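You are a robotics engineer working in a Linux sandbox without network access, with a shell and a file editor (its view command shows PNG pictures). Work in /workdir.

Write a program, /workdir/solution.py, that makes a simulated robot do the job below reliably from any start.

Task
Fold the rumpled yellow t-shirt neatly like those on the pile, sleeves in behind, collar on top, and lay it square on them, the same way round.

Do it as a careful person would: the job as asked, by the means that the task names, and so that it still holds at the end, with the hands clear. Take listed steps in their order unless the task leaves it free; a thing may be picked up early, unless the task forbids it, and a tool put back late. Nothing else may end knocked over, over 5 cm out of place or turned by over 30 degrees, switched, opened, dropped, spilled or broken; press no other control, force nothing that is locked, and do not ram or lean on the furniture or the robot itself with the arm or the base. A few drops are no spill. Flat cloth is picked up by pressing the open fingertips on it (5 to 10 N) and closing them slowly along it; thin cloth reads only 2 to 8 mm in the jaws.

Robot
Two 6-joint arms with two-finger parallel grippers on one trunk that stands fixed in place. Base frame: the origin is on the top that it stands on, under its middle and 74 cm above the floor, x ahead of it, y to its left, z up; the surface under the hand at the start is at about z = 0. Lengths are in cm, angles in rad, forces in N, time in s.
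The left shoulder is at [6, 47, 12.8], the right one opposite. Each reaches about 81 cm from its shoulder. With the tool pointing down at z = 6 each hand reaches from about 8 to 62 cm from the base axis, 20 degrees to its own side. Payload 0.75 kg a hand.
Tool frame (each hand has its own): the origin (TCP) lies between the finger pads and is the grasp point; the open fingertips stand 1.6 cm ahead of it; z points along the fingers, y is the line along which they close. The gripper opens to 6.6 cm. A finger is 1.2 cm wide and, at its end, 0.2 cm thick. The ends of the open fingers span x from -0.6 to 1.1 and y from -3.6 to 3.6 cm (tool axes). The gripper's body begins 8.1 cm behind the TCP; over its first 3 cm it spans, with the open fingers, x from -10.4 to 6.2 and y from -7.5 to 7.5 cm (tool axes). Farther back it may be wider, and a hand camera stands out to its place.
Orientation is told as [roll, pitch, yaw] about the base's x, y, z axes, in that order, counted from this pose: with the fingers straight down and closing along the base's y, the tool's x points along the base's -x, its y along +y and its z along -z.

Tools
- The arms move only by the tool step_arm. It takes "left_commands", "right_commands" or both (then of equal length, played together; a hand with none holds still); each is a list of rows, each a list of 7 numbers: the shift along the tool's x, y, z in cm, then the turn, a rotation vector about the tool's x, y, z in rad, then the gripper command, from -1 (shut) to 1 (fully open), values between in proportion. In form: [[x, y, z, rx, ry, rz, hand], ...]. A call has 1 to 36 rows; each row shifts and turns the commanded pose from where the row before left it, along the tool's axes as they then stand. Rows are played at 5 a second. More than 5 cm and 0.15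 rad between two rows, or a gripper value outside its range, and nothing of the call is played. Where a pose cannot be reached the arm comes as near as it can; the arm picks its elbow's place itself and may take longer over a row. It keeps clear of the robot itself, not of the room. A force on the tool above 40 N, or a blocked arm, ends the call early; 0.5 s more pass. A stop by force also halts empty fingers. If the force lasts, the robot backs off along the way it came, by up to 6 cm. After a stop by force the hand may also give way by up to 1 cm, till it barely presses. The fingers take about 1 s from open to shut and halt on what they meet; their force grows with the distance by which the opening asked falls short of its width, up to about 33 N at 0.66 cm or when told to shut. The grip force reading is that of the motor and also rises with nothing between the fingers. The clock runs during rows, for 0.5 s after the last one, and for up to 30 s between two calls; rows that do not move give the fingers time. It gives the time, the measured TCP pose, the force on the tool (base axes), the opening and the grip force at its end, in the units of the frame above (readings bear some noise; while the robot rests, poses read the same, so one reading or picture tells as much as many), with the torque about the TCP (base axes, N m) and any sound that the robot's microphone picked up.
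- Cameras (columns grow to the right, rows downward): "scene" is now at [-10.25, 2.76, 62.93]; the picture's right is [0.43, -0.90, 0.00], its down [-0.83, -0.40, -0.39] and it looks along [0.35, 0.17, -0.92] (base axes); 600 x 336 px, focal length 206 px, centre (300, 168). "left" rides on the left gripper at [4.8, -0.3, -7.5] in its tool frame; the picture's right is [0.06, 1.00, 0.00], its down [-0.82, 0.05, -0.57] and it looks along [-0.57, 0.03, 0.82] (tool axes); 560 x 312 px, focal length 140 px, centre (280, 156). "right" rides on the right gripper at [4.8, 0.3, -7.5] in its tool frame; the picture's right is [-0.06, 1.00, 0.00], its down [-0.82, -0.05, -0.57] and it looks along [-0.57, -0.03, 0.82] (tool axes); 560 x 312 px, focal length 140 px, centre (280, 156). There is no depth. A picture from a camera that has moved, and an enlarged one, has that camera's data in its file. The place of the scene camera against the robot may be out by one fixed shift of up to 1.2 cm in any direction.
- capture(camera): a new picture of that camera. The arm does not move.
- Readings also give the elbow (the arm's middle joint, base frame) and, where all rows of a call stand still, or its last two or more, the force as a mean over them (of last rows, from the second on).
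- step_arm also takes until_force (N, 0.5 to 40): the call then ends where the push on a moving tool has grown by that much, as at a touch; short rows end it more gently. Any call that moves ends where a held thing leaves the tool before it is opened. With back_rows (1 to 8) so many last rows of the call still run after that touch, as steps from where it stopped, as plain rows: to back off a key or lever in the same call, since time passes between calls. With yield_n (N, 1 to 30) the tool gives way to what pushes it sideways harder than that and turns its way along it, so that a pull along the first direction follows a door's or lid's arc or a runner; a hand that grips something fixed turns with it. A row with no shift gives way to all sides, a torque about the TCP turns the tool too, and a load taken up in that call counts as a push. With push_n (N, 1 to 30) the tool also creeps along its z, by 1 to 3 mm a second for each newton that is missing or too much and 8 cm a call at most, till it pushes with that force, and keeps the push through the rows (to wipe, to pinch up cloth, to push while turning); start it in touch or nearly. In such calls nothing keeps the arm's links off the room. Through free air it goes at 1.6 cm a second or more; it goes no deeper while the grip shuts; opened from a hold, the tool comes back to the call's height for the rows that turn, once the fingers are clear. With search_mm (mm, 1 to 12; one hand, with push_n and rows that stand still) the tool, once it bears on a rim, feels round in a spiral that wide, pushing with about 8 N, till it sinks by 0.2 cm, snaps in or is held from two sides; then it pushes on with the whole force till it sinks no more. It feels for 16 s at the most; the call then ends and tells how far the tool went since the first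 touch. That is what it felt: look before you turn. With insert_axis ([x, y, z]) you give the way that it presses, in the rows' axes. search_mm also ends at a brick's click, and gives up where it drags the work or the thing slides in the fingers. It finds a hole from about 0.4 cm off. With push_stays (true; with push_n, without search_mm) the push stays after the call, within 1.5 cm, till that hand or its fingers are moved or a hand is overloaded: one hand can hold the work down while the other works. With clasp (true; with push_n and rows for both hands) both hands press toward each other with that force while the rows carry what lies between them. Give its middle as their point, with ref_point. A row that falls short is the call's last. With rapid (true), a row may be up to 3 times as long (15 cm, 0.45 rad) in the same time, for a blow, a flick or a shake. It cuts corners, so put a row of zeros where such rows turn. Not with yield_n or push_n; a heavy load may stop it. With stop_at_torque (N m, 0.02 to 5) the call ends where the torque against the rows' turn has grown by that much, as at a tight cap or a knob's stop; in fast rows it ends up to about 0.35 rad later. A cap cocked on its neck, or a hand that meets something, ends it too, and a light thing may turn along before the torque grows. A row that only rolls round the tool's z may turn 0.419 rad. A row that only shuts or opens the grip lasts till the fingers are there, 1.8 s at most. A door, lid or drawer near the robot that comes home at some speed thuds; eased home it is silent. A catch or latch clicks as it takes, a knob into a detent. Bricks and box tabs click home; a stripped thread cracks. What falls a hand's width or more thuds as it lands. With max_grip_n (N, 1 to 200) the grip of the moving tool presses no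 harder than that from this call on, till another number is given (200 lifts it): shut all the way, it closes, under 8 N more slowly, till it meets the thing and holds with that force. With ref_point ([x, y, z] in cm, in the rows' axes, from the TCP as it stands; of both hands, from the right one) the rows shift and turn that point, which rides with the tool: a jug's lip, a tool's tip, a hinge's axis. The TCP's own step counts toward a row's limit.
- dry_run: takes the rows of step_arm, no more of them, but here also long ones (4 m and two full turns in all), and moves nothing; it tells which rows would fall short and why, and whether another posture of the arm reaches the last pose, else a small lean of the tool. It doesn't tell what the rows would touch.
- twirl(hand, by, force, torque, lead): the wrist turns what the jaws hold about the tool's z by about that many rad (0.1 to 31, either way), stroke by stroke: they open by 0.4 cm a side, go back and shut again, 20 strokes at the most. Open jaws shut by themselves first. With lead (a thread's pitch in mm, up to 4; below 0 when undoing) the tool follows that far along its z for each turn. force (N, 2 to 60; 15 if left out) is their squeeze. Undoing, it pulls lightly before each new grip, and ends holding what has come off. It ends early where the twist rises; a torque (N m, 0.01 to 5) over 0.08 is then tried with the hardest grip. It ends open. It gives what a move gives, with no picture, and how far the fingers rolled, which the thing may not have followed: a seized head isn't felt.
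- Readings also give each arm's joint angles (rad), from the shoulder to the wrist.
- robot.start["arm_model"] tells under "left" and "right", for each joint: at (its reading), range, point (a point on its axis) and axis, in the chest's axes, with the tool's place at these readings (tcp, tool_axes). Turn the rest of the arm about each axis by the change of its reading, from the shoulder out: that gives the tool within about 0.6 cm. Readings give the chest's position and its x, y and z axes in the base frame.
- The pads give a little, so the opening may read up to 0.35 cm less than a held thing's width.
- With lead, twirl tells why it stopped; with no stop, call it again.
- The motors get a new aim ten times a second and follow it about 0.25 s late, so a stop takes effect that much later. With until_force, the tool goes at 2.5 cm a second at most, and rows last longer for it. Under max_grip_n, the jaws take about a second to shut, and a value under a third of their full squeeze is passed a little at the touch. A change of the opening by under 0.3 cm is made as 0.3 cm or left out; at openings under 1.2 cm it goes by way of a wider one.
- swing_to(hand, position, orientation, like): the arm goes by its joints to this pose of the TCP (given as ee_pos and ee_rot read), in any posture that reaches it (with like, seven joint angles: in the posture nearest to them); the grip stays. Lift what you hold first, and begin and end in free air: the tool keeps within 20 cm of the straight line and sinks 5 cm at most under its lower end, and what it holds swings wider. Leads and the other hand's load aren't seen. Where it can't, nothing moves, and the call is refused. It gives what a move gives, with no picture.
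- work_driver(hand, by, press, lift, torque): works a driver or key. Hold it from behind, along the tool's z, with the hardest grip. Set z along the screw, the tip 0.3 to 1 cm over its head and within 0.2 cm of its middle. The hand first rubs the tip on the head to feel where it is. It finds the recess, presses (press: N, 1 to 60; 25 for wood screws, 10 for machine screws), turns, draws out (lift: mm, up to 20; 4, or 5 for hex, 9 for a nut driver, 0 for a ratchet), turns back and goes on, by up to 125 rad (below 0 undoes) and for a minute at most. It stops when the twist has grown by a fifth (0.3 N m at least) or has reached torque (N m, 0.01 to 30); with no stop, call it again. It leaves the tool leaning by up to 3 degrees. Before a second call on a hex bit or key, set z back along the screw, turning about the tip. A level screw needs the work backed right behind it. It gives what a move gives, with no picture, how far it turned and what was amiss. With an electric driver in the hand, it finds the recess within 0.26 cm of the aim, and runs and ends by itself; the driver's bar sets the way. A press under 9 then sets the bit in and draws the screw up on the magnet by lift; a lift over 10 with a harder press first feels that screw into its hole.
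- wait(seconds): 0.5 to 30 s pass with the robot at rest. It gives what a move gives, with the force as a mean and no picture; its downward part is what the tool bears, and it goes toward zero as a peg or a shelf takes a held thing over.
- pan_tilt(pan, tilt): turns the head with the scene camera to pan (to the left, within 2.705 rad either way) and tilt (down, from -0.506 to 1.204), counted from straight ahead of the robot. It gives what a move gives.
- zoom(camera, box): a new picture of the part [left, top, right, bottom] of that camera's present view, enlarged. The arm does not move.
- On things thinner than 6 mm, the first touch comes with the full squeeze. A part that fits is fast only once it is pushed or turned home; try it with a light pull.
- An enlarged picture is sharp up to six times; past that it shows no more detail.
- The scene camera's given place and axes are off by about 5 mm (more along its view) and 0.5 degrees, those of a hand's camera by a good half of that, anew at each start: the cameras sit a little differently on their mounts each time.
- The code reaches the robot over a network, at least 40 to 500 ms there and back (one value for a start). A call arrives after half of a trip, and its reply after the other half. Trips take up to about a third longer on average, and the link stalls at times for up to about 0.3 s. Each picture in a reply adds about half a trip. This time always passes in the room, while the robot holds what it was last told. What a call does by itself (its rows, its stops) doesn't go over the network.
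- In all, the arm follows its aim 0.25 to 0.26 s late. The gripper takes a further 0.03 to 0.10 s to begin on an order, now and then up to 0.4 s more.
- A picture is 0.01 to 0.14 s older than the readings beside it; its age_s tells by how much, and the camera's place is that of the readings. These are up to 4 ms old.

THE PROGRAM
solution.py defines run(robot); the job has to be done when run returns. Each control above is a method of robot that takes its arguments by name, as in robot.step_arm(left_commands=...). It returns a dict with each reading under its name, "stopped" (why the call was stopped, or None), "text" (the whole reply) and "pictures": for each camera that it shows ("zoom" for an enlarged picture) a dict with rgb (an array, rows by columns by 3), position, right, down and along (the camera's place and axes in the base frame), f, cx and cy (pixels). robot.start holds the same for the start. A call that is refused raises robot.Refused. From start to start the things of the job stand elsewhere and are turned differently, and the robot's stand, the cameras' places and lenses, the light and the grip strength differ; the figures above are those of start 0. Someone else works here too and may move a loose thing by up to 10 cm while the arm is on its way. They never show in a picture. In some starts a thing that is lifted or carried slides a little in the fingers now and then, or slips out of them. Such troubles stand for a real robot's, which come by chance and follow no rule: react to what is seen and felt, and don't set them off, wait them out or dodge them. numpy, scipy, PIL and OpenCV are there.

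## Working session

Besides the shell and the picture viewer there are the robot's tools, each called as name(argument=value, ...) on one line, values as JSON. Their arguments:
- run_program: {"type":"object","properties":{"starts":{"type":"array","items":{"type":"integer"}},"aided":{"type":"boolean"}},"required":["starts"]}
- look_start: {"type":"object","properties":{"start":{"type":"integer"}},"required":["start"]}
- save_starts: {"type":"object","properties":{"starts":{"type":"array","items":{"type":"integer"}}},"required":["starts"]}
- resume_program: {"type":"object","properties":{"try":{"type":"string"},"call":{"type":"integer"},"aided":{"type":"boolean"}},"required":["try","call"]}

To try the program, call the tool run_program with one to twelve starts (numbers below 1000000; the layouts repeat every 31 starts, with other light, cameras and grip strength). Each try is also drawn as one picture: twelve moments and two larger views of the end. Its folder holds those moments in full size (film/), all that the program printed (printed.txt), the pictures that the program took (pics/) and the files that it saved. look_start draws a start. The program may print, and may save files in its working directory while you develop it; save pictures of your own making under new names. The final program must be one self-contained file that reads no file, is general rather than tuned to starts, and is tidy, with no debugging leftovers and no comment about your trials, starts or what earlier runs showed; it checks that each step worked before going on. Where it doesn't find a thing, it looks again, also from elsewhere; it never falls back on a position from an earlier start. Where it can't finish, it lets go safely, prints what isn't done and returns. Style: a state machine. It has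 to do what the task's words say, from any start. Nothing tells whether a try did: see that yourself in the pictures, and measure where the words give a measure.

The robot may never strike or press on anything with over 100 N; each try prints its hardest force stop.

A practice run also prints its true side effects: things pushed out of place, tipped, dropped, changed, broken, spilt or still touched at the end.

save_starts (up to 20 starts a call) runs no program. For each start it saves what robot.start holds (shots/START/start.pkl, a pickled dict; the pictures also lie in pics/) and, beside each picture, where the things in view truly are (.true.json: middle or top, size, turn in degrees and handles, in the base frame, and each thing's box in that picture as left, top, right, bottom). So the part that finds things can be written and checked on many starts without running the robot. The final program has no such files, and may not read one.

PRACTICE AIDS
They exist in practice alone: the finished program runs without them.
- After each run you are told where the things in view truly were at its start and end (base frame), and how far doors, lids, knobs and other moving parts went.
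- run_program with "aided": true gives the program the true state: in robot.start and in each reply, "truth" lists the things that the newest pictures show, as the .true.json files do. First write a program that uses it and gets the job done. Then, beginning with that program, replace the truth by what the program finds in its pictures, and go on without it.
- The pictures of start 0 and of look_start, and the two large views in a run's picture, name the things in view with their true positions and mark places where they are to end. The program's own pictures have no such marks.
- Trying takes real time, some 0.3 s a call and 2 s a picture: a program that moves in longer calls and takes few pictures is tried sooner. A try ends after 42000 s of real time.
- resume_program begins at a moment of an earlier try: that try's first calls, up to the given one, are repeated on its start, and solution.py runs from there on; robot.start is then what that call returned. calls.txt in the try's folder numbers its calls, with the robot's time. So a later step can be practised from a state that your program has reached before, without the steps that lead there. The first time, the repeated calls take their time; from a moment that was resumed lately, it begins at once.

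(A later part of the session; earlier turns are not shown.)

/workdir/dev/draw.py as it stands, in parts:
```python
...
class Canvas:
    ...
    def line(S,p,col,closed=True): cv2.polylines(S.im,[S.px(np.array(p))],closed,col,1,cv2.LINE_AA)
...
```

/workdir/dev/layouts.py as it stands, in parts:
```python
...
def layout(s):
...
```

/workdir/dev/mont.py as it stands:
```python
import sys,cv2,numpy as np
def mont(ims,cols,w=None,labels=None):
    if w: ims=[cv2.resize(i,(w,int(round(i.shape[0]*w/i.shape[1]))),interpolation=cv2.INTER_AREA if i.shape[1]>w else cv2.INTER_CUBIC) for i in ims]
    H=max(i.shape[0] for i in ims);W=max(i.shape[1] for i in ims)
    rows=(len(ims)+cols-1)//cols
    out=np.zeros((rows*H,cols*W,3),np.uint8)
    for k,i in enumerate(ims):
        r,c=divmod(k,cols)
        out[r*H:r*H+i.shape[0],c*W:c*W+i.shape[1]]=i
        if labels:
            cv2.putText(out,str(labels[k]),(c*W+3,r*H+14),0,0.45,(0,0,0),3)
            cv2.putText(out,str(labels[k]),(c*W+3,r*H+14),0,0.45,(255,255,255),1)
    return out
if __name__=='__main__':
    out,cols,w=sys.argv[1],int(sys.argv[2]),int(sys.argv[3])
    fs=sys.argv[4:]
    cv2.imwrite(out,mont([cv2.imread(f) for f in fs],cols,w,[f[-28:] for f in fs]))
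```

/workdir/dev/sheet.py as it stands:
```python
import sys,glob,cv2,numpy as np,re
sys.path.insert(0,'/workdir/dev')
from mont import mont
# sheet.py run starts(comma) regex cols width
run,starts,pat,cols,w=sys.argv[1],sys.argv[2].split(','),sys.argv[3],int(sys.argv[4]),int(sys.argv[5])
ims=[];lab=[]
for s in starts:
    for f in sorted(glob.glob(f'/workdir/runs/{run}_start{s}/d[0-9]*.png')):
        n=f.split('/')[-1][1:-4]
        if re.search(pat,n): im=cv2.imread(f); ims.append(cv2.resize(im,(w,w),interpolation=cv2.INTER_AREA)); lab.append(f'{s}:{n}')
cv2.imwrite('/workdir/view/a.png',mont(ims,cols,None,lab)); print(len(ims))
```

```bash
cd /workdir; ls runs/011_*/calls.txt; grep -h "pinch" runs/010_*/log.txt runs/011_*/log.txt | cut -c1-170 | head -120
```

```text
runs/011_start15/calls.txt
runs/011_start28/calls.txt
[16] 18s/170 pinch tip | l [29.5 10.3  0.6] e=[ 0.2 -0.5  0.6] w=0.27
[23] 39s/712 pinch low | r [14.8 17.1  0.6] e=[-0.1 -0.1  0.6] w=0.27
[32] 67s/1199 pinch tip | l [64.9 24.1  1. ] e=[ 0.7 -0.6  0.6] w=0.36
[39] 85s/1555 pinch low | r [13.1  9.7  0. ] e=[ 0.2 -0.2  0.6] w=0.3
[49] 115s/1991 pinch side | r [38.5 15.9  0.4] e=[ 1.1 -0.1  0.6] w=0.3 | l [63.6 23.5  0.8] e=[ 0.4 -0.4  0.6] w=0.39
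[60] 144s/2432 pinch tip | l [14.8 11.   0.3] e=[ 0.8 -0.5  0.6] w=0.42
[67] 160s/2838 pinch low | r [20.9 11.9  0.4] e=[-0.1  0.2  0.6] w=0.33
[89] 219s/3847 pinch side | l [66.7 19.3 -0.1] e=[1.4 0.  0.6] w=0.24 | r [42.  14.9  1.2] e=[0.2 1.5 0.6] w=0.27
[100] 253s/4431 pinch side | l [ 15.4 -26.7   0.9] e=[ 0.2 -1.   0.6] w=0.3 | r [ 25.8 -49.4   0.2] e=[0.9 1.  0.6] w=0.42
[15] 17s/152 pinch tip | l [20.4 23.9  0.2] e=[ 0.3 -0.3  0.6] w=0.33
[22] 34s/617 pinch low | r [28.8 14.   0.4] e=[ 0.7 -0.2  0.6] w=0.36
[31] 63s/1131 pinch tip | l [37.7  3.5  0.2] e=[ 0.1 -0.5  0.6] w=0.42
[38] 81s/1514 pinch low | r [20.5 17.7  0.4] e=[ 0.5 -0.2  0.6] w=0.36
[47] 103s/1852 pinch tip | l [36.1  2.2  0.2] e=[ 0.1 -0.5  0.6] w=0.35
[54] 121s/2247 pinch low | r [16.3  8.6  0.1] e=[ 0.7 -0.2  0.6] w=0.42
[64] 147s/2757 pinch hem | l [34.6  9.5  0.3] e=[-0.  -0.6  0.6] w=0.29 | r [ 39.9 -15.5   0.4] e=[ 0.7 -0.1  0.6] w=0.43
[74] 176s/3354 pinch hem | l [10.7 -0.   0.5] e=[ 0.2 -0.3  0.6] w=0.33 | r [36.5  8.5  0.3] e=[0.3 0.  0.6] w=0.29
    S.hands.park([OTHER[s]]); S.pinch(P,op,tag); S.hands.carry(P.legs,S.V['fold_speed']); S.arms.settle({s:end}); S.dots.append((S.arms.place(s),(255,0,0)))
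  File "/workdir/dev/exp8.py", line 32, in pinch
    S.hands.pinch(poses,op); S.note('pinch '+tag,list(poses)); S.dots+=[(S.arms.place(s),(0,0,255)) for s in poses]
  File "/workdir/dev/sol.py", line 1011, in pinch
[15] 22s/291 pinch tip | l [15.8 19.6 -0. ] e=[ 0.4 -0.3  0.6] w=0.45
[21] 43s/822 pinch low | r [30.7 11.6  0.4] e=[0.6 0.5 0.6] w=0.83
[31] 68s/1256 pinch tip | l [41.2 -6.4  0.2] e=[ 0.2 -0.7  0.6] w=0.42
[38] 95s/1854 pinch low | r [20.7 20.3  0.4] e=[-0.2  1.1  0.6] w=0.29
[48] 126s/2380 pinch side | l [32.  35.   0.1] e=[ 0.5 -0.7  0.6] w=0.29 | r [ 4.2 21.   0.2] e=[1.2 0.6 0.6] w=0.26
    S.pinch(P,3.5,'side'); S.hands.carry(P.legs[:1],4,rest=3); S.note('hang',q=1); S.snap('sidehang'); S.hands.carry(P.legs[1:],3.5); S.hands.let_go(SIDES); S.expected=G.
[16] 27s/192 pinch tip | l [28.2  1.4  0.2] e=[ 0.1 -0.2  0.6] w=0.35
[26] 59s/1054 pinch low | r [17.2  8.3  0.4] e=[-0.3  1.1  0.6] w=0.46
[36] 90s/1534 pinch tip | r [ 61.6 -21.2   0.8] e=[ 0.1 -0.   0.6] w=0.32
[42] 109s/1868 pinch low | l [28.2  5.1  0.1] e=[ 0.2 -0.2  0.6] w=0.35
[52] 142s/2256 pinch side | r [ 59.1 -22.1   0.4] e=[0.1 0.3 0.6] w=0.35 | l [35.2 -5.3 -0.2] e=[ 0.5 -0.1  0.6] w=0.3
[62] 170s/2682 pinch hem | l [18.1 -9.6  0.1] e=[0.5 0.1 0.6] w=0.3 | r [39.5 -0.5  0.5] e=[0.1 0.5 0.6] w=0.46
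[78] 217s/3627 pinch side | r [51.  15.6  0.9] e=[-0.5 -0.6  0.6] w=0.41 | l [18.6 23.8  0.2] e=[0.5 0.1 0.6] w=0.38
[89] 250s/4159 pinch hem | l [39.  -4.   0.1] e=[0.5 0.  0.6] w=0.32 | r [15.3 -8.4  0.3] e=[-0.4  0.1  0.6] w=0.38
[107] 296s/4811 pinch h1 | l [33.6 23.7  0.4] e=[ 0.4 -0.1  0.6] w=0.19
[116] 318s/5059 pinch s1 | l [25.7 28.5  0.2] e=[ 0.2 -0.2  0.6] w=0.32
[126] 339s/5276 pinch h-1 | l [24.4 -3.   0.3] e=[0.7 0.  0.6] w=0.32
    S.hands.park([OTHER[s]]); S.pinch(P,op,tag); S.hands.carry(P.legs,S.V['fold_speed']); S.arms.settle({s:end}); S.dots.append((S.arms.place(s),(255,0,0)))
  File "/workdir/dev/exp8.py", line 32, in pinch
    S.hands.pinch(poses,op); S.note('pinch '+tag,list(poses)); S.dots+=[(S.arms.place(s),(0,0,255)) for s in poses]
  File "/workdir/dev/sol.py", line 1011, in pinch
[15] 22s/310 pinch tip | l [23.9 11.2  0.3] e=[-0.2 -0.3  0.6] w=0.47
[22] 43s/800 pinch low | r [14.9 12.   0.4] e=[ 0.6 -0.1  0.6] w=0.31
[32] 72s/1289 pinch side | r [50.5 -7.7  0.6] e=[ 0.6 -0.2  0.6] w=0.4 | l [27.3  8.5  0.1] e=[ 0.3 -0.1  0.6] w=0.4
[43] 100s/1710 pinch hem | l [40.  -1.5  0.3] e=[ 0.5 -0.1  0.6] w=0.43 | r [14.7  7.   0.4] e=[ 0.1 -0.   0.6] w=0.34
[59] 137s/2327 pinch hem | l [61.7  9.1  0.8] e=[0.8 0.1 0.6] w=0.31 | r [ 47.4 -11.4   0.5] e=[0.3 0.3 0.6] w=0.37
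    S.hands.park([OTHER[s]]); S.pinch(P,op,tag); S.hands.carry(P.legs,S.V['fold_speed']); S.arms.settle({s:end}); S.dots.append((S.arms.place(s),(255,0,0)))
  File "/workdir/dev/exp8.py", line 32, in pinch
    S.hands.pinch(poses,op); S.note('pinch '+tag,list(poses)); S.dots+=[(S.arms.place(s),(0,0,255)) for s in poses]
  File "/workdir/dev/sol.py", line 1011, in pinch
[15] 26s/284 pinch tip | l [11.9 10.   0.4] e=[ 0.3 -0.2  0.6] w=0.34
[22] 45s/702 pinch low | r [20.7  8.7 -0. ] e=[ 0.  -0.1  0.6] w=0.25
[32] 79s/1260 pinch side | r [52.9 -9.   0. ] e=[ 0.8 -0.3  0.6] w=0.34 | l [24.1 -7.4  0.3] e=[0.4 0.  0.6] w=0.37
[43] 109s/1729 pinch hem | l [19.6 -5.3  0.5] e=[ 0.5 -0.3  0.6] w=0.19 | r [41.8  3.5  0.3] e=[0.1 0.1 0.6] w=0.35
[59] 154s/2405 pinch hem | l [48.5 18.4  0.5] e=[ 0.4 -0.2  0.6] w=0.3 | r [43.4 -5.4  0.1] e=[ 1.8 -0.9  0.6] w=0.24
[16] 30s/396 pinch tip | l [27.9 14.1  0.3] e=[ 0.2 -0.5  0.6] w=0.47
[23] 53s/1016 pinch low | r [18.5 12.3 -0. ] e=[ 0.6 -0.1  0.6] w=0.79
[33] 83s/1530 pinch tip | l [58.3 20.4  0.2] e=[ 0.6 -0.3  0.6] w=0.4
[39] 102s/1881 pinch low | r [27.5  4.2 -0.3] e=[-0.   0.2  0.6] w=0.4
[48] 132s/2355 pinch tip | l [43.6 -5.   0.1] e=[ 0.3 -0.5  0.6] w=0.32
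[55] 151s/2779 pinch low | r [13.9  4.1 -0.3] e=[ 0.7 -0.1  0.6] w=0.32
[65] 183s/3336 pinch side | r [ 60.5 -22.9   0.2] e=[0.5 0.1 0.6] w=0.36 | l [ 33.4 -11.5   0. ] e=[ 1.2 -0.1  0.6] w=0.29
[76] 217s/3834 pinch hem | l [43.  -1.4  0.4] e=[ 0.7 -0.4  0.6] w=0.29 | r [17.2 -9.3 -0.1] e=[0.9 0.2 0.6] w=0.36
[16] 22s/172 pinch tip | l [16.3  7.7  0.6] e=[ 0.6 -0.1  0.6] w=0.37
[23] 40s/616 pinch low | r [19.5  7.4  0.3] e=[0.7 0.  0.6] w=0.26
[33] 78s/1292 pinch side | r [38.3 -0.6  0.1] e=[0.5 0.1 0.6] w=0.37 | l [8.7 1.5 0.7] e=[0.9 0.  0.6] w=0.33
[44] 110s/1789 pinch side | r [40.7  1.4  0.3] e=[0.3 0.3 0.6] w=0.41 | l [36.4 31.2  0.4] e=[1.  0.1 0.6] w=0.37
[55] 148s/2379 pinch side | r [13.7  7.3  0.4] e=[ 0.7 -0.2  0.6] w=0.41 | l [22.3 38.7  0.3] e=[ 1.2 -0.   0.6] w=0.33
[66] 184s/3042 pinch side | r [33.  -4.   0.3] e=[0.2 0.1 0.6] w=0.59 | l [58.5 11.6  0.4] e=[ 1.4 -0.3  0.6] w=0.33
[77] 216s/3731 pinch side | r [40.4 -1.3  0.1] e=[ 0.2 -0.1  0.6] w=0.63 | l [36.5 28.2  0.3] e=[ 1.8 -0.2  0.6] w=0.41
[88] 243s/4200 pinch side | r [41.  -2.3  0.5] e=[0.2 0.  0.6] w=0.37 | l [37.1 29.1  0.3] e=[ 2.1 -0.3  0.6] w=0.33
[15] 19s/192 pinch tip | l [19.1  4.2  0. ] e=[1.  0.  0.6] w=0.47
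[22] 37s/714 pinch low | r [16.7 22.4  0.8] e=[-0.3 -0.2  0.6] w=0.2
[15] 24s/293 pinch tip | l [28.3  5.4  0.3] e=[ 0.  -0.4  0.6] w=0.3
[25] 56s/1182 pinch low | r [20.9 11.4  0.5] e=[-0.   0.1  0.6] w=0.46
[35] 86s/1583 pinch side | r [ 48.7 -11.3   0.2] e=[ 0.6 -0.2  0.6] w=0.32 | l [23.9  7.1  0.1] e=[ 0.7 -0.2  0.6] w=0.32
[46] 116s/2022 pinch hem | l [38.3 -6.1  0.5] e=[ 0.4 -0.4  0.6] w=0.37 | r [14.7  6.5  0.3] e=[0.4 0.2 0.6] w=0.3
[63] 162s/2996 pinch h1 | l [46.9 23.3  0.3] e=[ 0.4 -0.5  0.6] w=0.3
[73] 178s/3263 pinch s1 | l [38.8 30.7  0.3] e=[ 0.6 -0.5  0.6] w=0.32
[83] 201s/3667 pinch h-1 | l [30.2 -0.1  0.3] e=[ 1.1 -0.2  0.6] w=0.9
[92] 217s/3927 pinch s-1 | l [19.5  0.8  0.1] e=[ 0.5 -0.3  0.6] w=0.23
[102] 242s/4457 pinch packet | l [44.7 17.4  0.2] e=[ 0.5 -0.3  0.6] w=0.12 | r [35.   4.1  0.9] e=[0.3 0.3 0.6] w=0.76
[16] 26s/331 pinch tip | l [18.   9.2  0.5] e=[ 0.3 -0.2  0.6] w=0.38
[26] 55s/1009 pinch low | r [23.4  4.4  0.1] e=[ 0.6 -0.   0.6] w=0.28
[36] 88s/1502 pinch side | r [38.8 -1.6  0.1] e=[ 0.4 -0.1  0.6] w=0.32 | l [8.6 2.3 0.6] e=[ 0.6 -0.2  0.6] w=0.38
[47] 118s/1947 pinch hem | l [18.7 -7.4  0.5] e=[0.4 0.  0.6] w=0.35 | r [43.3  1.3  0.3] e=[0.2 0.1 0.6] w=0.42
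[66] 163s/2781 pinch s1 | l [23.4 24.3  0.4] e=[ 0.6 -0.4  0.6] w=0.38
[76] 186s/3131 pinch h1 | l [50.  20.6  0.4] e=[ 0.5 -0.2  0.6] w=0.35
[86] 214s/3573 pinch s-1 | l [17.4 -5.6  0.6] e=[ 0.7 -0.   0.6] w=0.38
[95] 231s/3791 pinch h-1 | r [45.1 -6.6  0.2] e=[ 0.4 -0.1  0.6] w=0.32
[105] 252s/4115 pinch half | l [49.5 11.2  0.9] e=[ 0.4 -0.3  0.6] w=0.49 | r [47.6  0.   0.4] e=[ 0.5 -0.4  0.6] w=0.42
[115] 278s/4572 pinch packet | l [34.7 17.9  0.6] e=[ 0.5 -0.4  0.6] w=0.38 | r [31.   2.   0.9] e=[ 0.2 -0.3  0.6] w=0.63
[16] 20s/189 pinch tip | l [19.2 12.   0.3] e=[ 0.4 -0.   0.6] w=0.4
[22] 40s/669 pinch low | r [22.9  4.7 -0.1] e=[ 0.7 -0.   0.6] w=0.24
[32] 76s/1353 pinch side | r [40.7 -1.7 -0.1] e=[ 1.  -0.2  0.6] w=0.32 | l [11.7  1.4 -0. ] e=[0.7 0.  0.6] w=0.4
[43] 106s/1762 pinch hem | l [17.8 -9.7 -0.2] e=[0.8 0.3 0.6] w=0.32 | r [38.5 -2.3 -0. ] e=[0.6 0.5 0.6] w=0.78
[59] 148s/2546 pinch hem | l [50.2 16.   0.7] e=[1.  0.  0.6] w=0.32 | r [47.6 -6.5 -0.2] e=[ 0.7 -0.1  0.6] w=0.4
[77] 194s/3523 pinch s1 | l [21.7 27.8  0.3] e=[ 1.  -0.2  0.6] w=0.36
    S.hands.park([OTHER[s]]); S.pinch(P,op,tag); S.hands.carry(P.legs,S.V['fold_speed']); S.arms.settle({s:end}); S.dots.append((S.arms.place(s),(255,0,0)))
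  File "/workdir/dev/exp8.py", line 32, in pinch
    S.hands.pinch(poses,op); S.note('pinch '+tag,list(poses)); S.dots+=[(S.arms.place(s),(0,0,255)) for s in poses]
  File "/workdir/dev/sol.py", line 1009, in pinch
    raise Setback("a pinch was stopped: " + str(self.reading["stopped"]))
sol.Setback: a pinch was stopped: stopped in row 8 (left hand): the held thing left the tool; the commanded pose is now the measured one
[16] 20s/533 pinch tip | l [26.6  0.2  0.1] e=[-0.2 -0.6  0.6] w=0.38
[16] 27s/496 pinch tip | l [28.1  1.6  0.2] e=[ 0.1 -0.1  0.6] w=0.38
    S.pinch(P,3.2,'low',[o]); S.hands.carry(P.legs[:1],4,rest=3); S.hands.carry(P.legs[1:],3.5); S.hands.let_go(SIDES)
  File "/workdir/dev/exp9.py", line 55, in pinch
    S.hands.pinch(poses,op); S.note('pinch '+tag,list(poses)); S.dots+=[(S.arms.place(s),(0,0,255)) for s in poses]
  File "/workdir/dev/sol.py", line 1091, in pinch
[16] 22s/529 pinch tip | l [16.3  7.6  0.6] e=[ 0.6 -0.3  0.6] w=0.37
[15] 19s/527 pinch tip | l [19.1  4.4  0.1] e=[1.  0.1 0.6] w=0.45
[22] 37s/1930 pinch low | r [22.2 19.2  0. ] e=[ 0.4 -0.4  0.6] w=0.23
[38] 61s/3304 pinch tip | l [15.1  8.9  0.1] e=[ 1.4 -0.4  0.6] w=0.29
[45] 78s/4125 pinch low | r [20.2 11.9 -0. ] e=[1.  1.1 0.6] w=0.31
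    S.pinch(P,op,tag); S.hands.carry(P.legs[:1],4,rest=3); S.note('hang',q=1); S.snap(tag+'hang',(S.arms.place('left')+S.arms.place('right'))/2-8*UP,20)
  File "/workdir/dev/exp9.py", line 55, in pinch
    S.hands.pinch(poses,op); S.note('pinch '+tag,list(poses)); S.dots+=[(S.arms.place(s),(0,0,255)) for s in poses]
  File "/workdir/dev/sol.py", line 1091, in pinch
```

```bash
cd /workdir; cat dev/layouts.py; ls view shots; ls shots/0 shots/0/pics; nproc; uptime
```

```text
import json,numpy as np,cv2,sys
sys.path.insert(0,'/workdir/dev')
from lib import *
def layout(s):
    T={}
    for c in ('scene','left','right'):
        for th in json.load(open(f'/workdir/shots/{s}/pics/000_{c}.true.json'))['things']: T[th['name']+str(round(th['centre'][2]))]=th
    p=[t for t in T.values() if t['name'].startswith('folded')]
    pile=(p[0]['centre'][:2],p[0]['yaw']) if p else ([2.0,21.5],75.)
    far={1:35,3:40,10:40,18:35,23:40}.get(s)
    box=None
    if far is None:
        b=[t for t in T.values() if t['name'].startswith('lunch')]; w=[t for t in T.values() if t['name'].startswith('water')]
        box=np.array(b[0]['centre'][:2]) if b else np.array(w[0]['centre'][:2])+[0,142] if w else np.array([53,52.])
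        far=round(box[0])+12
    return pile,far,box
def clearance(s,P):
    (pc,yaw),far,box=layout(s)
    def rect(c,a,h):
        d=P-np.array(c); l=np.stack([d@[np.cos(a),np.sin(a)],d@[-np.sin(a),np.cos(a)]],-1); q=np.abs(l)-h
        return np.linalg.norm(np.maximum(q,0),axis=-1)+np.minimum(q.max(-1),0)
    d=np.minimum(rect(pc,np.radians(yaw),[9.7,11.7]),np.linalg.norm(P,axis=-1)-5)
    for y in(47,-47): d=np.minimum(d,np.minimum(np.linalg.norm(P-[6,y],axis=-1)-10.5,rect([-5,y],0,[8,7])))
    if box is not None: d=np.minimum(d,rect(box,np.radians(-78),[10.5,7]))
    return d,np.minimum(far-P[...,0],P[...,0]-(far-70))
if __name__=='__main__':
    body=np.array([(u,v) for u in(-15.3,15.3) for v in np.linspace(0,38,9)]+[(u,v) for u in np.linspace(-10,10,5) for v in (0,22,43)])
    slv=np.array([(k*u,v) for k in(-1,1) for u,v in((24.5,33),(18.8,24.5),(19,36.5),(21.6,28.8))])
    X,Y,A=np.meshgrid(np.arange(0,50,1.5),np.arange(-40,40,1.5),np.radians(np.arange(-180,180,6)),indexing='ij'); X,Y,A=X.ravel(),Y.ravel(),A.ravel()
    V=np.stack([np.cos(A),np.sin(A)],-1);U=np.stack([np.sin(A),-np.cos(A)],-1)
    def W(q): q=np.array(q,float); return np.stack([X,Y],-1)[:,None]+q[None,:,:1]*U[:,None]+(q[None,:,1:]-22)*V[:,None]
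    def r(side,q): return np.linalg.norm(W(q)-SH[side][:2],axis=-1)
    far=np.cos(A)>0; k=np.where(far,1,-1)
    lay=np.where(far,np.maximum(r('left',[(-12,39),(-12,0)]).max(1),r('right',[(12,39),(12,0)]).max(1)),np.maximum(r('left',[(12,39),(12,0)]).max(1),r('right',[(-12,39),(-12,0)]).max(1)))
    two=0
    for g in(-1,1):
        a=[(g*23,32),(-g*4,32)];b=[(g*14,1.5),(g*5,1.5)]
        two=np.maximum(two,np.minimum(np.maximum(r('left',a).max(1),r('right',b).max(1)),np.maximum(r('left',b).max(1),r('right',a).max(1))))
    for s in (1,3,10,18,23,19,21,28,29):
        ob,eb=clearance(s,W(body)); lo=np.stack([np.abs(-X*U[:,0]-Y*U[:,1])-15.3,np.abs(-X*V[:,0]-Y*V[:,1])-21.5],-1); ob=np.minimum(ob,(np.linalg.norm(np.maximum(lo,0),axis=1)+np.minimum(lo.max(1),0)-5)[:,None]); os_,es=clearance(s,W(slv))
        c=np.minimum(np.minimum(ob.min(1),eb.min(1)),np.minimum(os_.min(1),es.min(1)+2))
        o=f'{s:2d} '
        for nm,m in(('far',far),('near',~far)):
            for t,rr in(('1h',lay),('2h',np.maximum(lay,two-2))):
                sc=np.where(m,np.minimum(c,(70-rr)/1.5),-99); i=sc.argmax()
                o+=f'| {nm}{t} {sc[i]:5.1f} ({X[i]:3.0f},{Y[i]:3.0f},{np.degrees(A[i]):4.0f}) '
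        print(o)
shots:
0
1
10
11
12
13
14
15
16
17
18
19
2
20
21
22
23
24
25
26
27
28
29
3
30
4
5
6
7
8
9

view:
a.png
b.png
shots/0:
pics
start.pkl

shots/0/pics:
000_left.json
000_left.png
000_left.true.json
000_right.json
000_right.png
000_right.true.json
000_scene.json
000_scene.png
000_scene.true.json
2
 07:17:51 up  8:27,  0 users,  load average: 0.00, 0.01, 0.00
```

```bash
cd /workdir; cat > /tmp/lay.py <<'E'
import sys; sys.path.insert(0,'/workdir/dev')
import numpy as np,cv2,json
from layouts import layout
from mont import mont
ims=[];lab=[]
for s in range(31):
    (pc,yaw),far,box=layout(s); k=2.0; im=np.full((190,270,3),255,np.uint8)
    px=lambda p:np.round(np.stack([135-k*np.array(p)[...,1],(70-np.array(p)[...,0])*k],-1)).astype(np.int32)
    def rect(c,a,h,col):
        u=np.array([np.cos(a),np.sin(a)]);v=np.array([-u[1],u[0]]); cv2.fillPoly(im,[px([np.array(c)+i*h[0]*u+j*h[1]*v for i,j in((1,1),(-1,1),(-1,-1),(1,-1))])],col); return v
    rect((far-35,0),0,(35,80),(225,215,200))
    v=rect(pc,np.radians(yaw),(9.45,11.45),(0,200,240)); cv2.line(im,tuple(px(pc)),tuple(px(np.array(pc)+13*v)),(0,0,200),2)
    if box is not None: rect(box,np.radians(-78),(10.5,7),(200,80,0))
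    cv2.circle(im,tuple(px((0,0))),10,(60,60,60),-1)
    for y in(47,-47): cv2.circle(im,tuple(px((6,y))),21,(60,60,60),-1); cv2.circle(im,tuple(px((6,y))),146,(0,150,0),1)
    for th in json.load(open(f'/workdir/shots/{s}/pics/000_scene.true.json'))['things']:
        if th['name']=='yellow t-shirt': cv2.polylines(im,[px(np.array(th['corners'])[:,:2])],True,(0,120,200),1)
    ims.append(im);lab.append(f'{s} ({pc[0]:.0f},{pc[1]:.0f}) {yaw+90:.0f}')
cv2.imwrite('/workdir/view/b.png',mont(ims,6,None,lab))
E
python /tmp/lay.py
```

```text
(no output)
```

View /workdir/view/b.png

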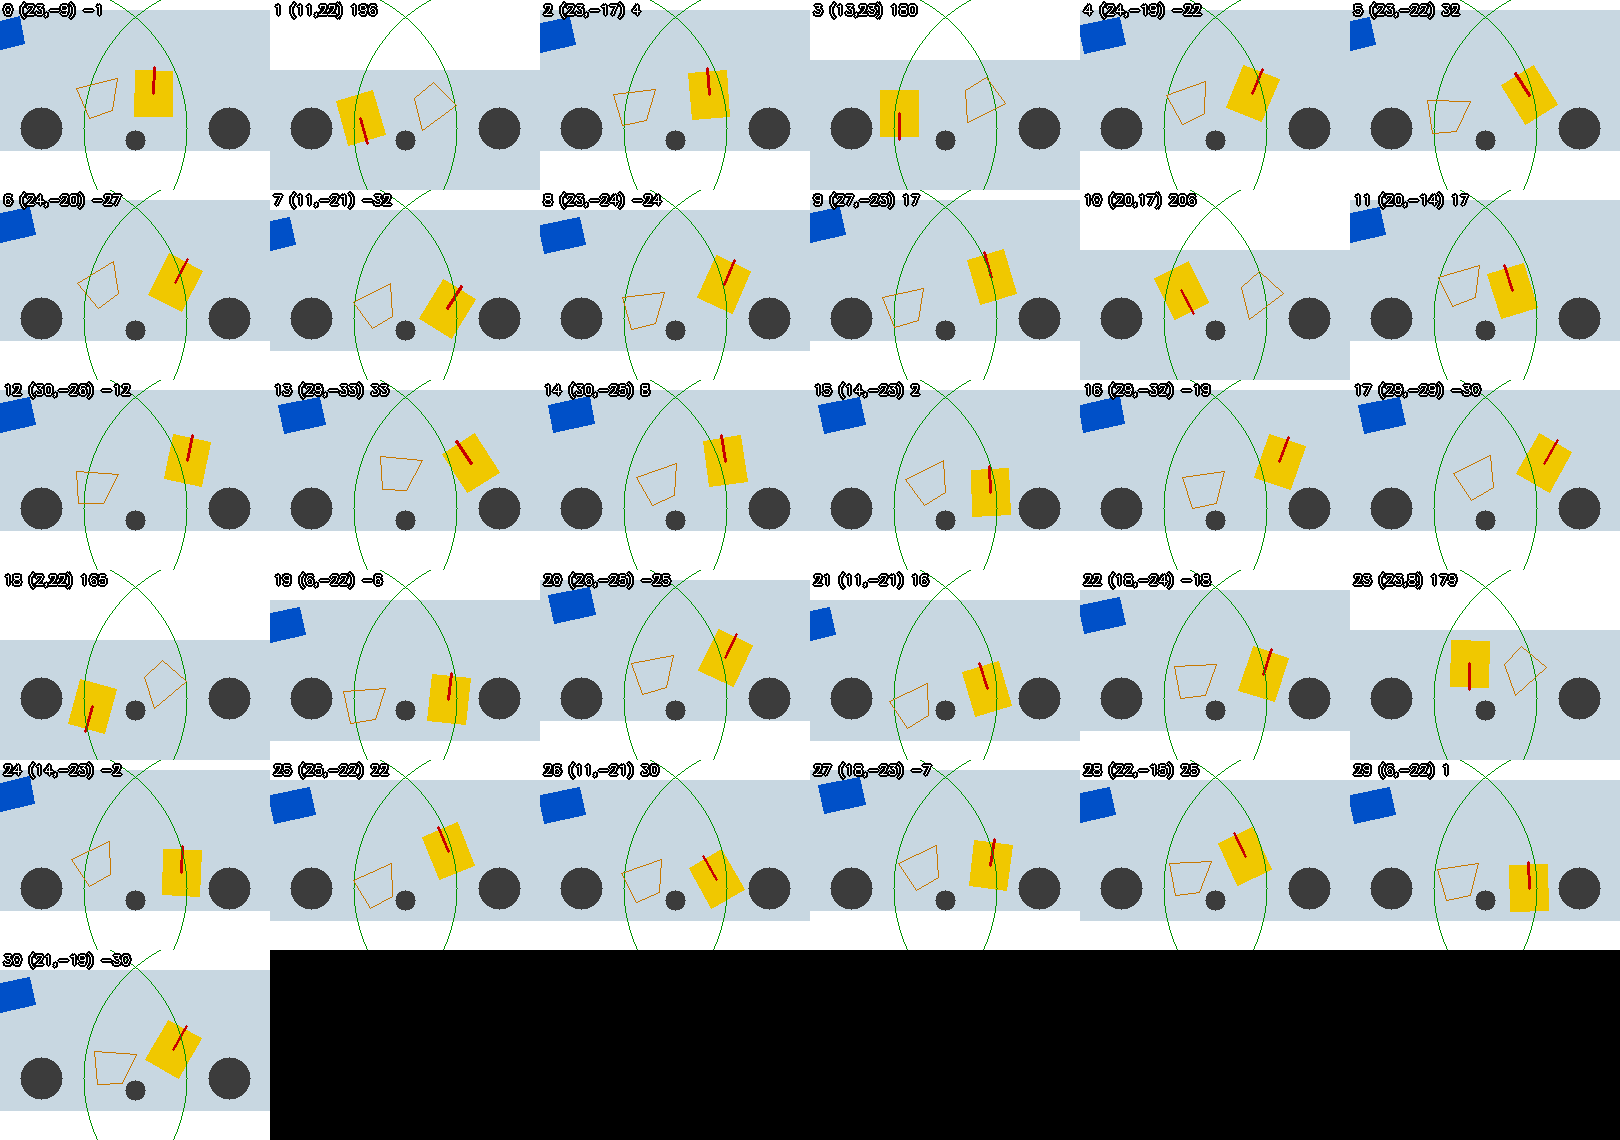

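```bash
cd /workdir; cat runs/011_start9/log.txt | cut -c1-260;  python dev/sheet.py 011 9,28 'L|f1|trail|hang' 5 330
```

```text
{'sh': (10.5, 1.4, 0, 3.0), 'rel': 'slim', 'up': 'X', 'trans': 'P', 'stretch': 3}
cal 4 [-0.5  0.4 -0. ] 0.24399308455639954 [np.float64(-0.45329918760178023), np.float64(0.3746237083281513), np.float64(-0.036743639446110025), np.float64(-0.004214754804122833), np.float64(-0.001354673809648634), np.float64(-0.006084574293668627)]
   strips {(1, 0): (2.7, [32.0, 8.0], 38), (1, 1): (4.2, [17.0, 9.0], -68), (-1, 0): (7.5, [30.0, 17.0], 30), (-1, 1): (3.9, [21.0, 10.0], -60)}
   survey cpu 0.3
[13] 11s look L0 area=359 ([[13.9, 20.0, 0.1], [11.0, 26.0, 0.1], [9.2, 29.8, 0.5], [18.1, 12.9, 0.1]], [13.2, 32.3, 0.1], 0.24, 7.3)
   collar 0.30 hems [53.5]
   trail [1.1, 7.7] [30.5 46.1] 75.0
   plan tip cost 0.3 {'left': [(-54, 0), (-54, 84), (-32, 36)]}
[16] 20s/577 pinch tip | l [19.3 12.1  0.3] e=[ 0.4 -0.   0.6] w=0.36
[20] 28s look trail area=551 ([[27.1, 20.2, 2.0], [14.8, 8.9, 0.2], [15.5, 12.1, 0.1], [28.5, 46.7, 4.3]], [25.2, 32.9, 0.2], 0.34, 7.9)
   d 43.73751469600985 [0.4, 9.7] [36.3 15.8] 14.999999999999998
   plan low cost 0.3 {'left': [(-32, 36), (-28, 24), (-32, 12)], 'right': [(70, 5), (93, 12), (79, 12)]}
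[23] 37s/1959 pinch low | r [16.  10.2 -0.1] e=[ 0.7 -0.1  0.6] w=0.2
[30] 51s look L1 area=1182 ([[32.9, 9.9, 0.2], [39.3, -3.5, 1.6], [8.5, 0.3, 0.7], [29.3, 38.3, 0.6]], [10.4, 26.2, 0.4], 0.76, 4.2)
   collar 0.20 hems [10.6, 18.4, 20.2]
   trunk len 41.7 wid 19.2 rough 0.96 print 0 skew -10
   print 0.0
   shoulder flip True [(5.2, 1.9), (116.4, 3.6)] [30.  10.3] 7.499999999999999
   plan shoulder cost 2.3 {'left': [(-53, 10), (-29, 24), (-27, 12)], 'right': [(142, 40), (128, 48), (90, 48)]}
[33] 62s/2968 pinch shoulder | l [18.1 33.6  0.3] e=[ 0.8 -0.1  0.6] w=0.3 | r [ 8.  18.  -0.6] e=[ 2.1 -0.5  0.6] w=0.24
[34] 66s/3144 hang | l [ 1.2 15.7 41.7] e=[ 0.1 -0.  -0.8] w=0.28 q=[ 1.9 -0.2  1.1 -0.3  1.9  1.2] F=[ 3.   5.7 -9.1] | r [ 4.  -2.5 41.8] e=[ 0.5  0.1 -0.7] w=0.24 q=[ 1.3  0.   1.   0.6  1.5 -0.7] F=[3.  8.8 8.5]
[44] 80s look L2 area=1096 ([[11.4, 24.7, 0.8], [10.8, -1.5, 0.2], [34.0, 0.9, 2.7], [36.6, 23.9, 1.6]], [46.5, 10.3, 1.7], 0.7, 4.1)
   collar 0.40 hems [-3.0, 7.0, 61.8]
   hem flip False [(51.3, 3.5), (2.5, 2.5)] [32.6 14.2] -7.499999999999999
   plan hem cost 1.5 {'left': [(-9, 0), (-25, 72), (-32, 36)], 'right': [(7, 0), (18, 84), (30, 12)]}
[47] 93s/4070 pinch hem | l [13.2 22.2  0.2] e=[0.6 0.  0.6] w=0.36 | r [12.7 -1.  -0.1] e=[ 1.3 -0.4  0.6] w=0.24
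[48] 98s/4300 hang | l [59.2 21.9 42.3] e=[-0.2 -0.4 -0.2] w=0.34 q=[ 0.2  0.2  1.   0.8  0.9 -0.4] F=[-8.9  1.1 -5.7] | r [56.8 -0.3 41.9] e=[ 0.4  0.2 -0.6] w=0.22 q=[0.7 0.5 0.8 0.5 0.5 0.1] F=[-12.   -6.8  -6.1]
[60] 119s look L3 area=1283 ([[12.8, 29.0, 0.1], [12.0, 7.4, 0.2], [41.3, -0.1, 0.1], [40.4, 26.8, 0.1]], [54.2, 15.2, 0.2], 0.82, 3.3)
   collar 0.11 hems [0.6, 21.5, 25.1]
   trunk len 43.2 wid 26.8 rough 0.16 print 61 skew 0
   print 61.30555555555556
   shoulder flip False [(160.5, 3.6), (3.6, 1.9)] [30.  10.3] 7.499999999999999
   plan shoulder cost 2.2 {'left': [(14, 15), (-4, 24), (-17, 12)], 'right': [(10, 50), (33, 48), (35, 36)]}
[63] 128s/5280 pinch shoulder | l [50.6 24.6  0.5] e=[-0.1 -0.3  0.6] w=0.22 | r [52.3  6.5  0.8] e=[1.9 0.1 0.6] w=0.24
[64] 133s/5527 hang | l [ 0.2 15.7 41. ] e=[-0.8 -0.1 -1.5] w=0.22 q=[ 1.6 -0.2  1.1  0.3  1.9  1.6] F=[ 1.6  1.5 -6.1] | r [ 4.6 -2.7 40.6] e=[ 1.2 -0.2 -1.9] w=0.22 q=[ 1.9  0.1  1.1 -0.7  1.6  1.2] F=[ 2.7 -2.3 -5.3]
[76] 154s look L4 area=1297 ([[6.6, 16.4, 1.3], [13.7, -9.7, 0.2], [42.9, 2.0, 0.1], [35.4, 23.9, 0.4]], [50.4, 13.1, 0.2], 0.85, 3.2)
   collar 0.10 hems [-4.1, 16.5, 25.0]
   trunk len 42.0 wid 31.3 rough 0.21 print 60 skew -0
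   fold1 [(3.0, 1, 0), (6.0, 1, 1), (8.4, -1, 0), (57.1, -1, 1)] [4.8, 7.9] d 36.5459734758341
   plan fold1 cost 1.8 {'left': [(10, 30), (26, 24), (24, 12)], 'right': [(18, 0), (53, 72), (62, 36)]}
[79] 167s/6686 pinch fold1 | l [50.4  2.9 -0. ] e=[-0.5 -0.4  0.6] w=0.32 | r [15.  -5.5  0. ] e=[ 2.6 -0.3  0.6] w=0.74
[80] 173s/6959 hang | l [27.6 45.3 34.9] e=[-0.8  0.1 -0.6] w=0.32 q=[ 0.2 -0.6  1.7 -0.1  1.7  0.6] F=[ 2.3 -3.2  5. ] | r [-1.1 21.  34. ] e=[ 2.3 -0.3 -1.5] w=0.26 q=[1.6 0.5 0.9 0.5 0.6 0.4] F=[  0.6 -11.   -3.3]
[86] 182s/7465 f1laid | l [53.2 12.6  0.7] e=[-0.6  0.2 -1. ] w=0.32 | r [ 22.6 -11.2   1.2] e=[ 3.1 -0.6  0.5] w=0.22
   hands [array([ 9.4, -2. ]), array([  9.6, -40.7])]
[93] 188s look f1 area=1189 ([[6.5, 5.5, 1.0], [18.1, -6.3, 0.1], [43.5, 16.8, 0.1], [27.8, 30.9, 2.2]], [49.0, 20.5, 0.2], 0.78, 2.8)
   edges [-14.3 -14.8 -14.8 -18.1 -21.9 -18.3 -14.5] [10.8 10.5 11.1 11.8 12.2 12.7 12.8] ends [-43.4 -43.5 -43.6] [ 0.1 -0.7  0.4]
   collar 0.10 [ 1.  -0.3] -1 print [  2.  -15.2]
   edge1 12.2 rough 0.18 hem -43.1
   plan fold2 cost 0.6 {'left': [(29, 0), (26, 36), (25, 12)], 'right': [(35, 0), (33, 0), (36, 0)]}
18
```

View /workdir/view/a.png

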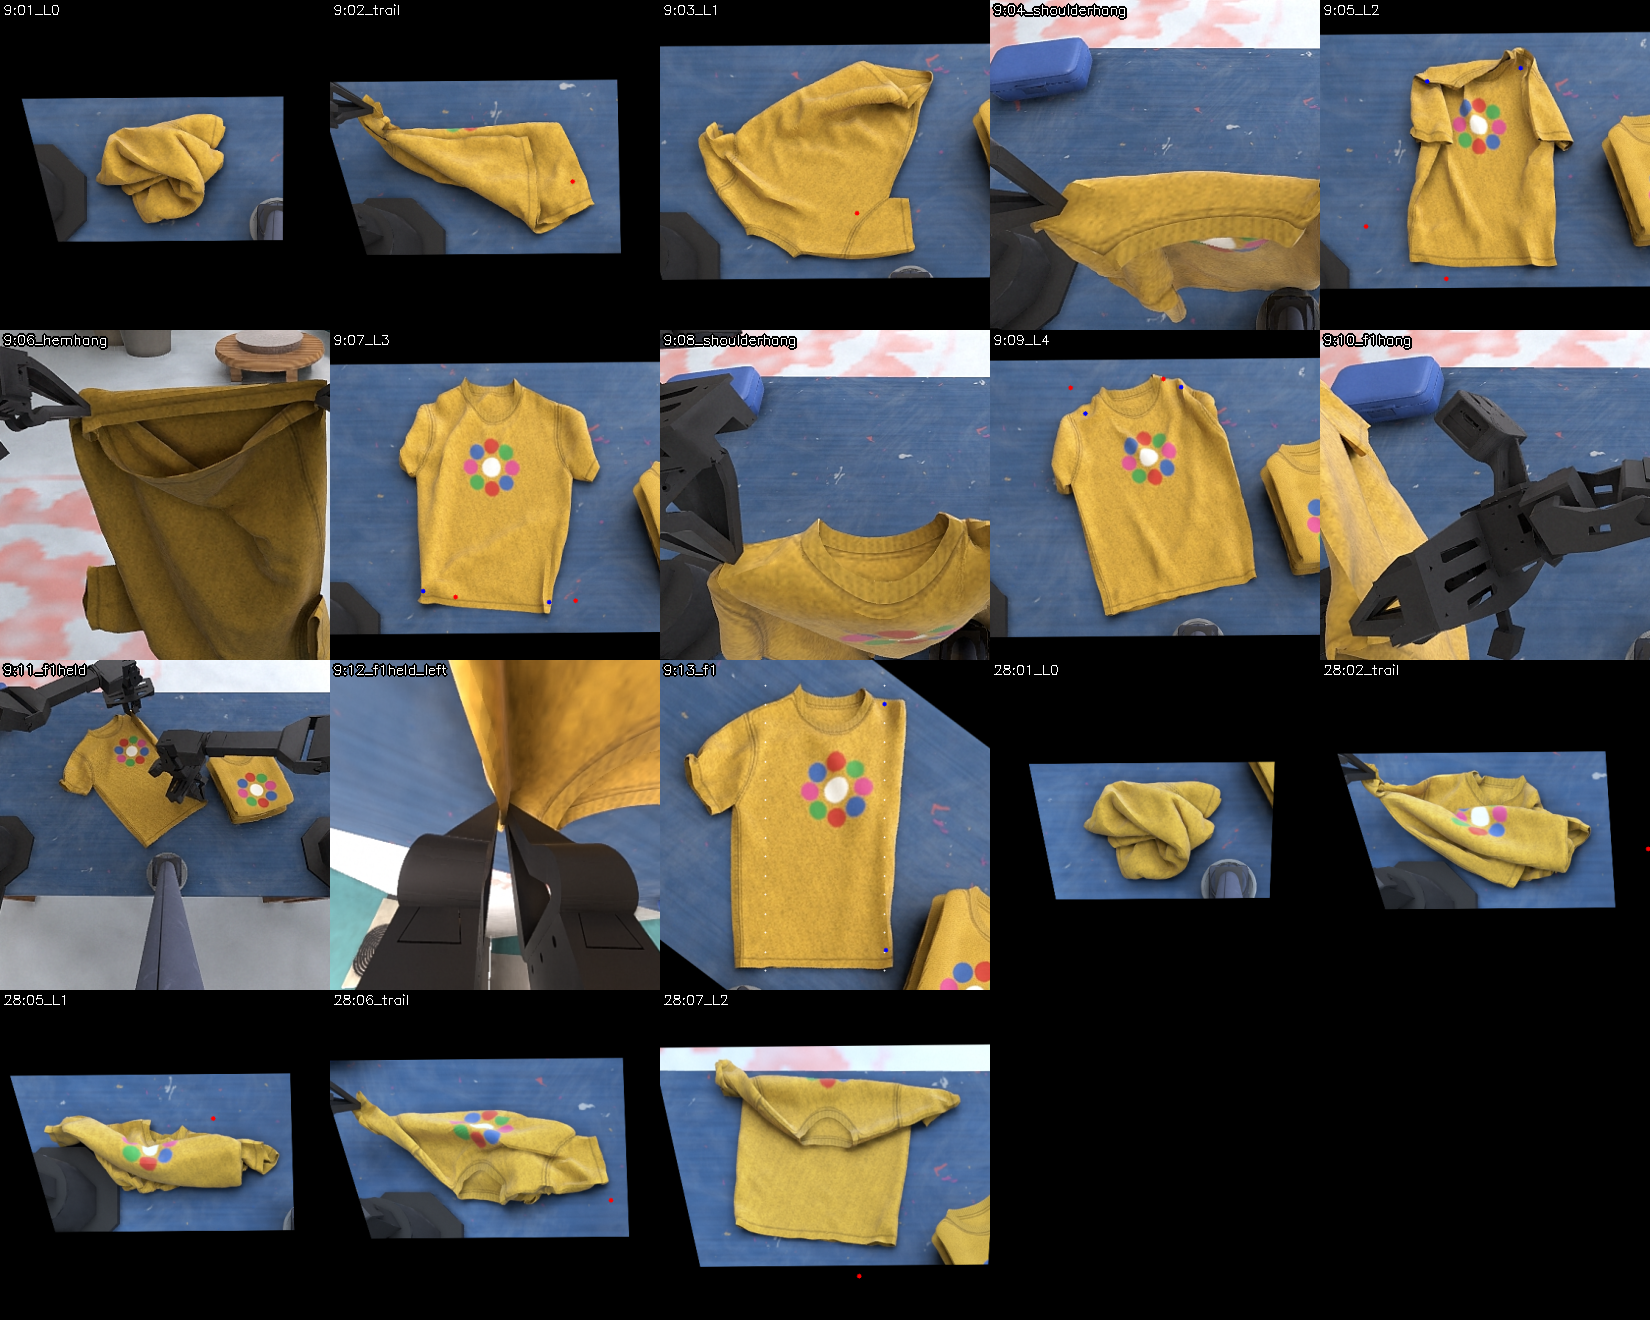

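```bash
cd /workdir; grep -n "def shake_out" -A22 dev/exp8.py | cut -c1-260; grep -h -E "^   (d |trail)" runs/010_*/log.txt | head -30; python dev/sheet.py 010 0,11,14,15,2,21,24,25,28,4,5,9 '02_trail|03_L1|04_L1' 8 210
```

```text
37:    def shake_out(S,sil):
38-        a=S.arms; e=S.eyes
39-        tips=sorted(tips_of(sil),key=lambda t:-(0.3*t[2]+np.linalg.norm(sil.outline[t[0]]-sil.centre))); k,inw,_=tips[S.nre%min(3,len(tips))]; S.nre+=1
40-        pin=Pinch(sil.outline[k]+2.3*inw,heading(inw)+H,0.5,0.7); opts=[]
41-        for s in SIDES:
42-            c,F=S.floor.best_frame(lattice((-6,0,6),np.arange(-50,1,6.25)),[(s,(0,0),0),(OTHER[s],(0,-48),0),(OTHER[s],(0,-36),0),(s,(0,-55),53)],around(SIGN[s]*H,45,15))
43-            lay=lay_points(F,(0,0),52,3,end_height=6); g=pin.point
44-            P=S.plan({s:pin},[{s:np.array([at_height(g,14),at_height((3*g+lay[0])/4,38),lay[0]])},{s:lay[1:]}],0.1); opts.append((c+P.cost+4*(s==S.pile_side),s,F,P))
45-        c,s,F,P=min(opts,key=lambda o:o[0]); o=OTHER[s]; print('   trail',[round(x[0],1) for x in opts],F.origin,np.degrees(F.angle))
46-        S.pinch(P,4,'tip'); S.hands.carry(P.legs[:1],4.5,rest=3); S.note('up',[s],1); S.hands.carry(P.legs[1:],4)
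47-        sil=S.look('trail',False); l=F.local(sil.outline); tip=sil.outline[l[:,1].argmin()]
48-        near=sil.grid.points()[sil.mask]; near=near[np.linalg.norm(near-tip,axis=1)<4]; inw=unit(near.mean(0)-tip); pin=Pinch(tip+2.0*inw,heading(inw)+H,0.3,1)
49-        d=min(np.linalg.norm(a.place(s)-pin.point)+S.V['stretch'],51); opts=[]; print('   d',d)
50-        for k in (1,-1):
51-            sp={sd:(-k*SIGN[sd]*d/2,0) for sd in SIDES}
52-            c,G=S.floor.best_frame(lattice(np.linspace(-d/2,d/2,7),(-28,-21,-14,-7,0)),[(sd,sp[sd],0) for sd in SIDES]+[(sd,(sp[sd][0],-36),32) for sd in SIDES]+[(sd,(0,-24),0) for sd in SIDES],around((k<0)*math.pi,45,15)); opts.append((c,G,sp))
53-        c,G,sp=min(opts,key=lambda o:o[0])
54-        P=S.plan({s:a.aim[s],o:pin},S.lay_legs({s:a.aim[s][0],o:pin.point},G,sp,31,5),0.3)
55-        S.pinch(P,3.2,'low',[o]); S.hands.carry(P.legs[:1],4,rest=3); S.note('hang',q=1); S.hands.carry(P.legs[1:],3.5); S.hands.let_go(SIDES)
56-    def side_pair(S,sil):
57-        if sil.area<600: return None
58-        fits=fit_pattern(sil); print('   fits',[(f.crease is None,round(f.rigid_error,2)) for f in fits]); tips=tips_of(sil)
59-        def snap(p,lim):
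   trail [1.8, 26.7] [43.2 43.2] 45.0
   d 43.66479266211411
   trail [2.4, 2755.9] [43.2 43.2] 45.0
   d 48.86908826844626
   trail [1.9, 26.7] [43.2 43.2] 45.0
   d 43.45283319003314
   trail [1.0, 11.4] [44.7 38.7] 45.0
   d 34.713307552794475
   trail [1.1, 11.3] [44.7 38.7] 45.0
   d 37.04367963864114
   trail [1.0, 11.2] [44.7 38.7] 45.0
   d 45.508985176953345
   trail [0.8, 11.3] [50.7 34.2] 45.0
   d 35.192247552992114
   trail [0.8, 11.2] [50.7 34.2] 45.0
   d 39.52846823297932
   trail [0.8, 5.5] [49.2 34.2] 45.0
   d 45.662024650104385
   trail [1750.5, 5.7] [ 55.2 -29.7] -45.0
   d 47.750943911177956
   trail [0.8, 11.4] [47.7 37.2] 45.0
   d 45.31193719947891
   trail [1.0, 6.0] [41.  42.7] 60.00000000000001
   d 43.617506254867486
   trail [0.7, 5.5] [50.7 34.2] 45.0
   d 43.56576821664116
   trail [0.9, 1151.5] [50.7 34.2] 45.0
   d 42.13320741700777
   trail [0.8, 5.3] [50.7 34.2] 45.0
   d 51
24
```

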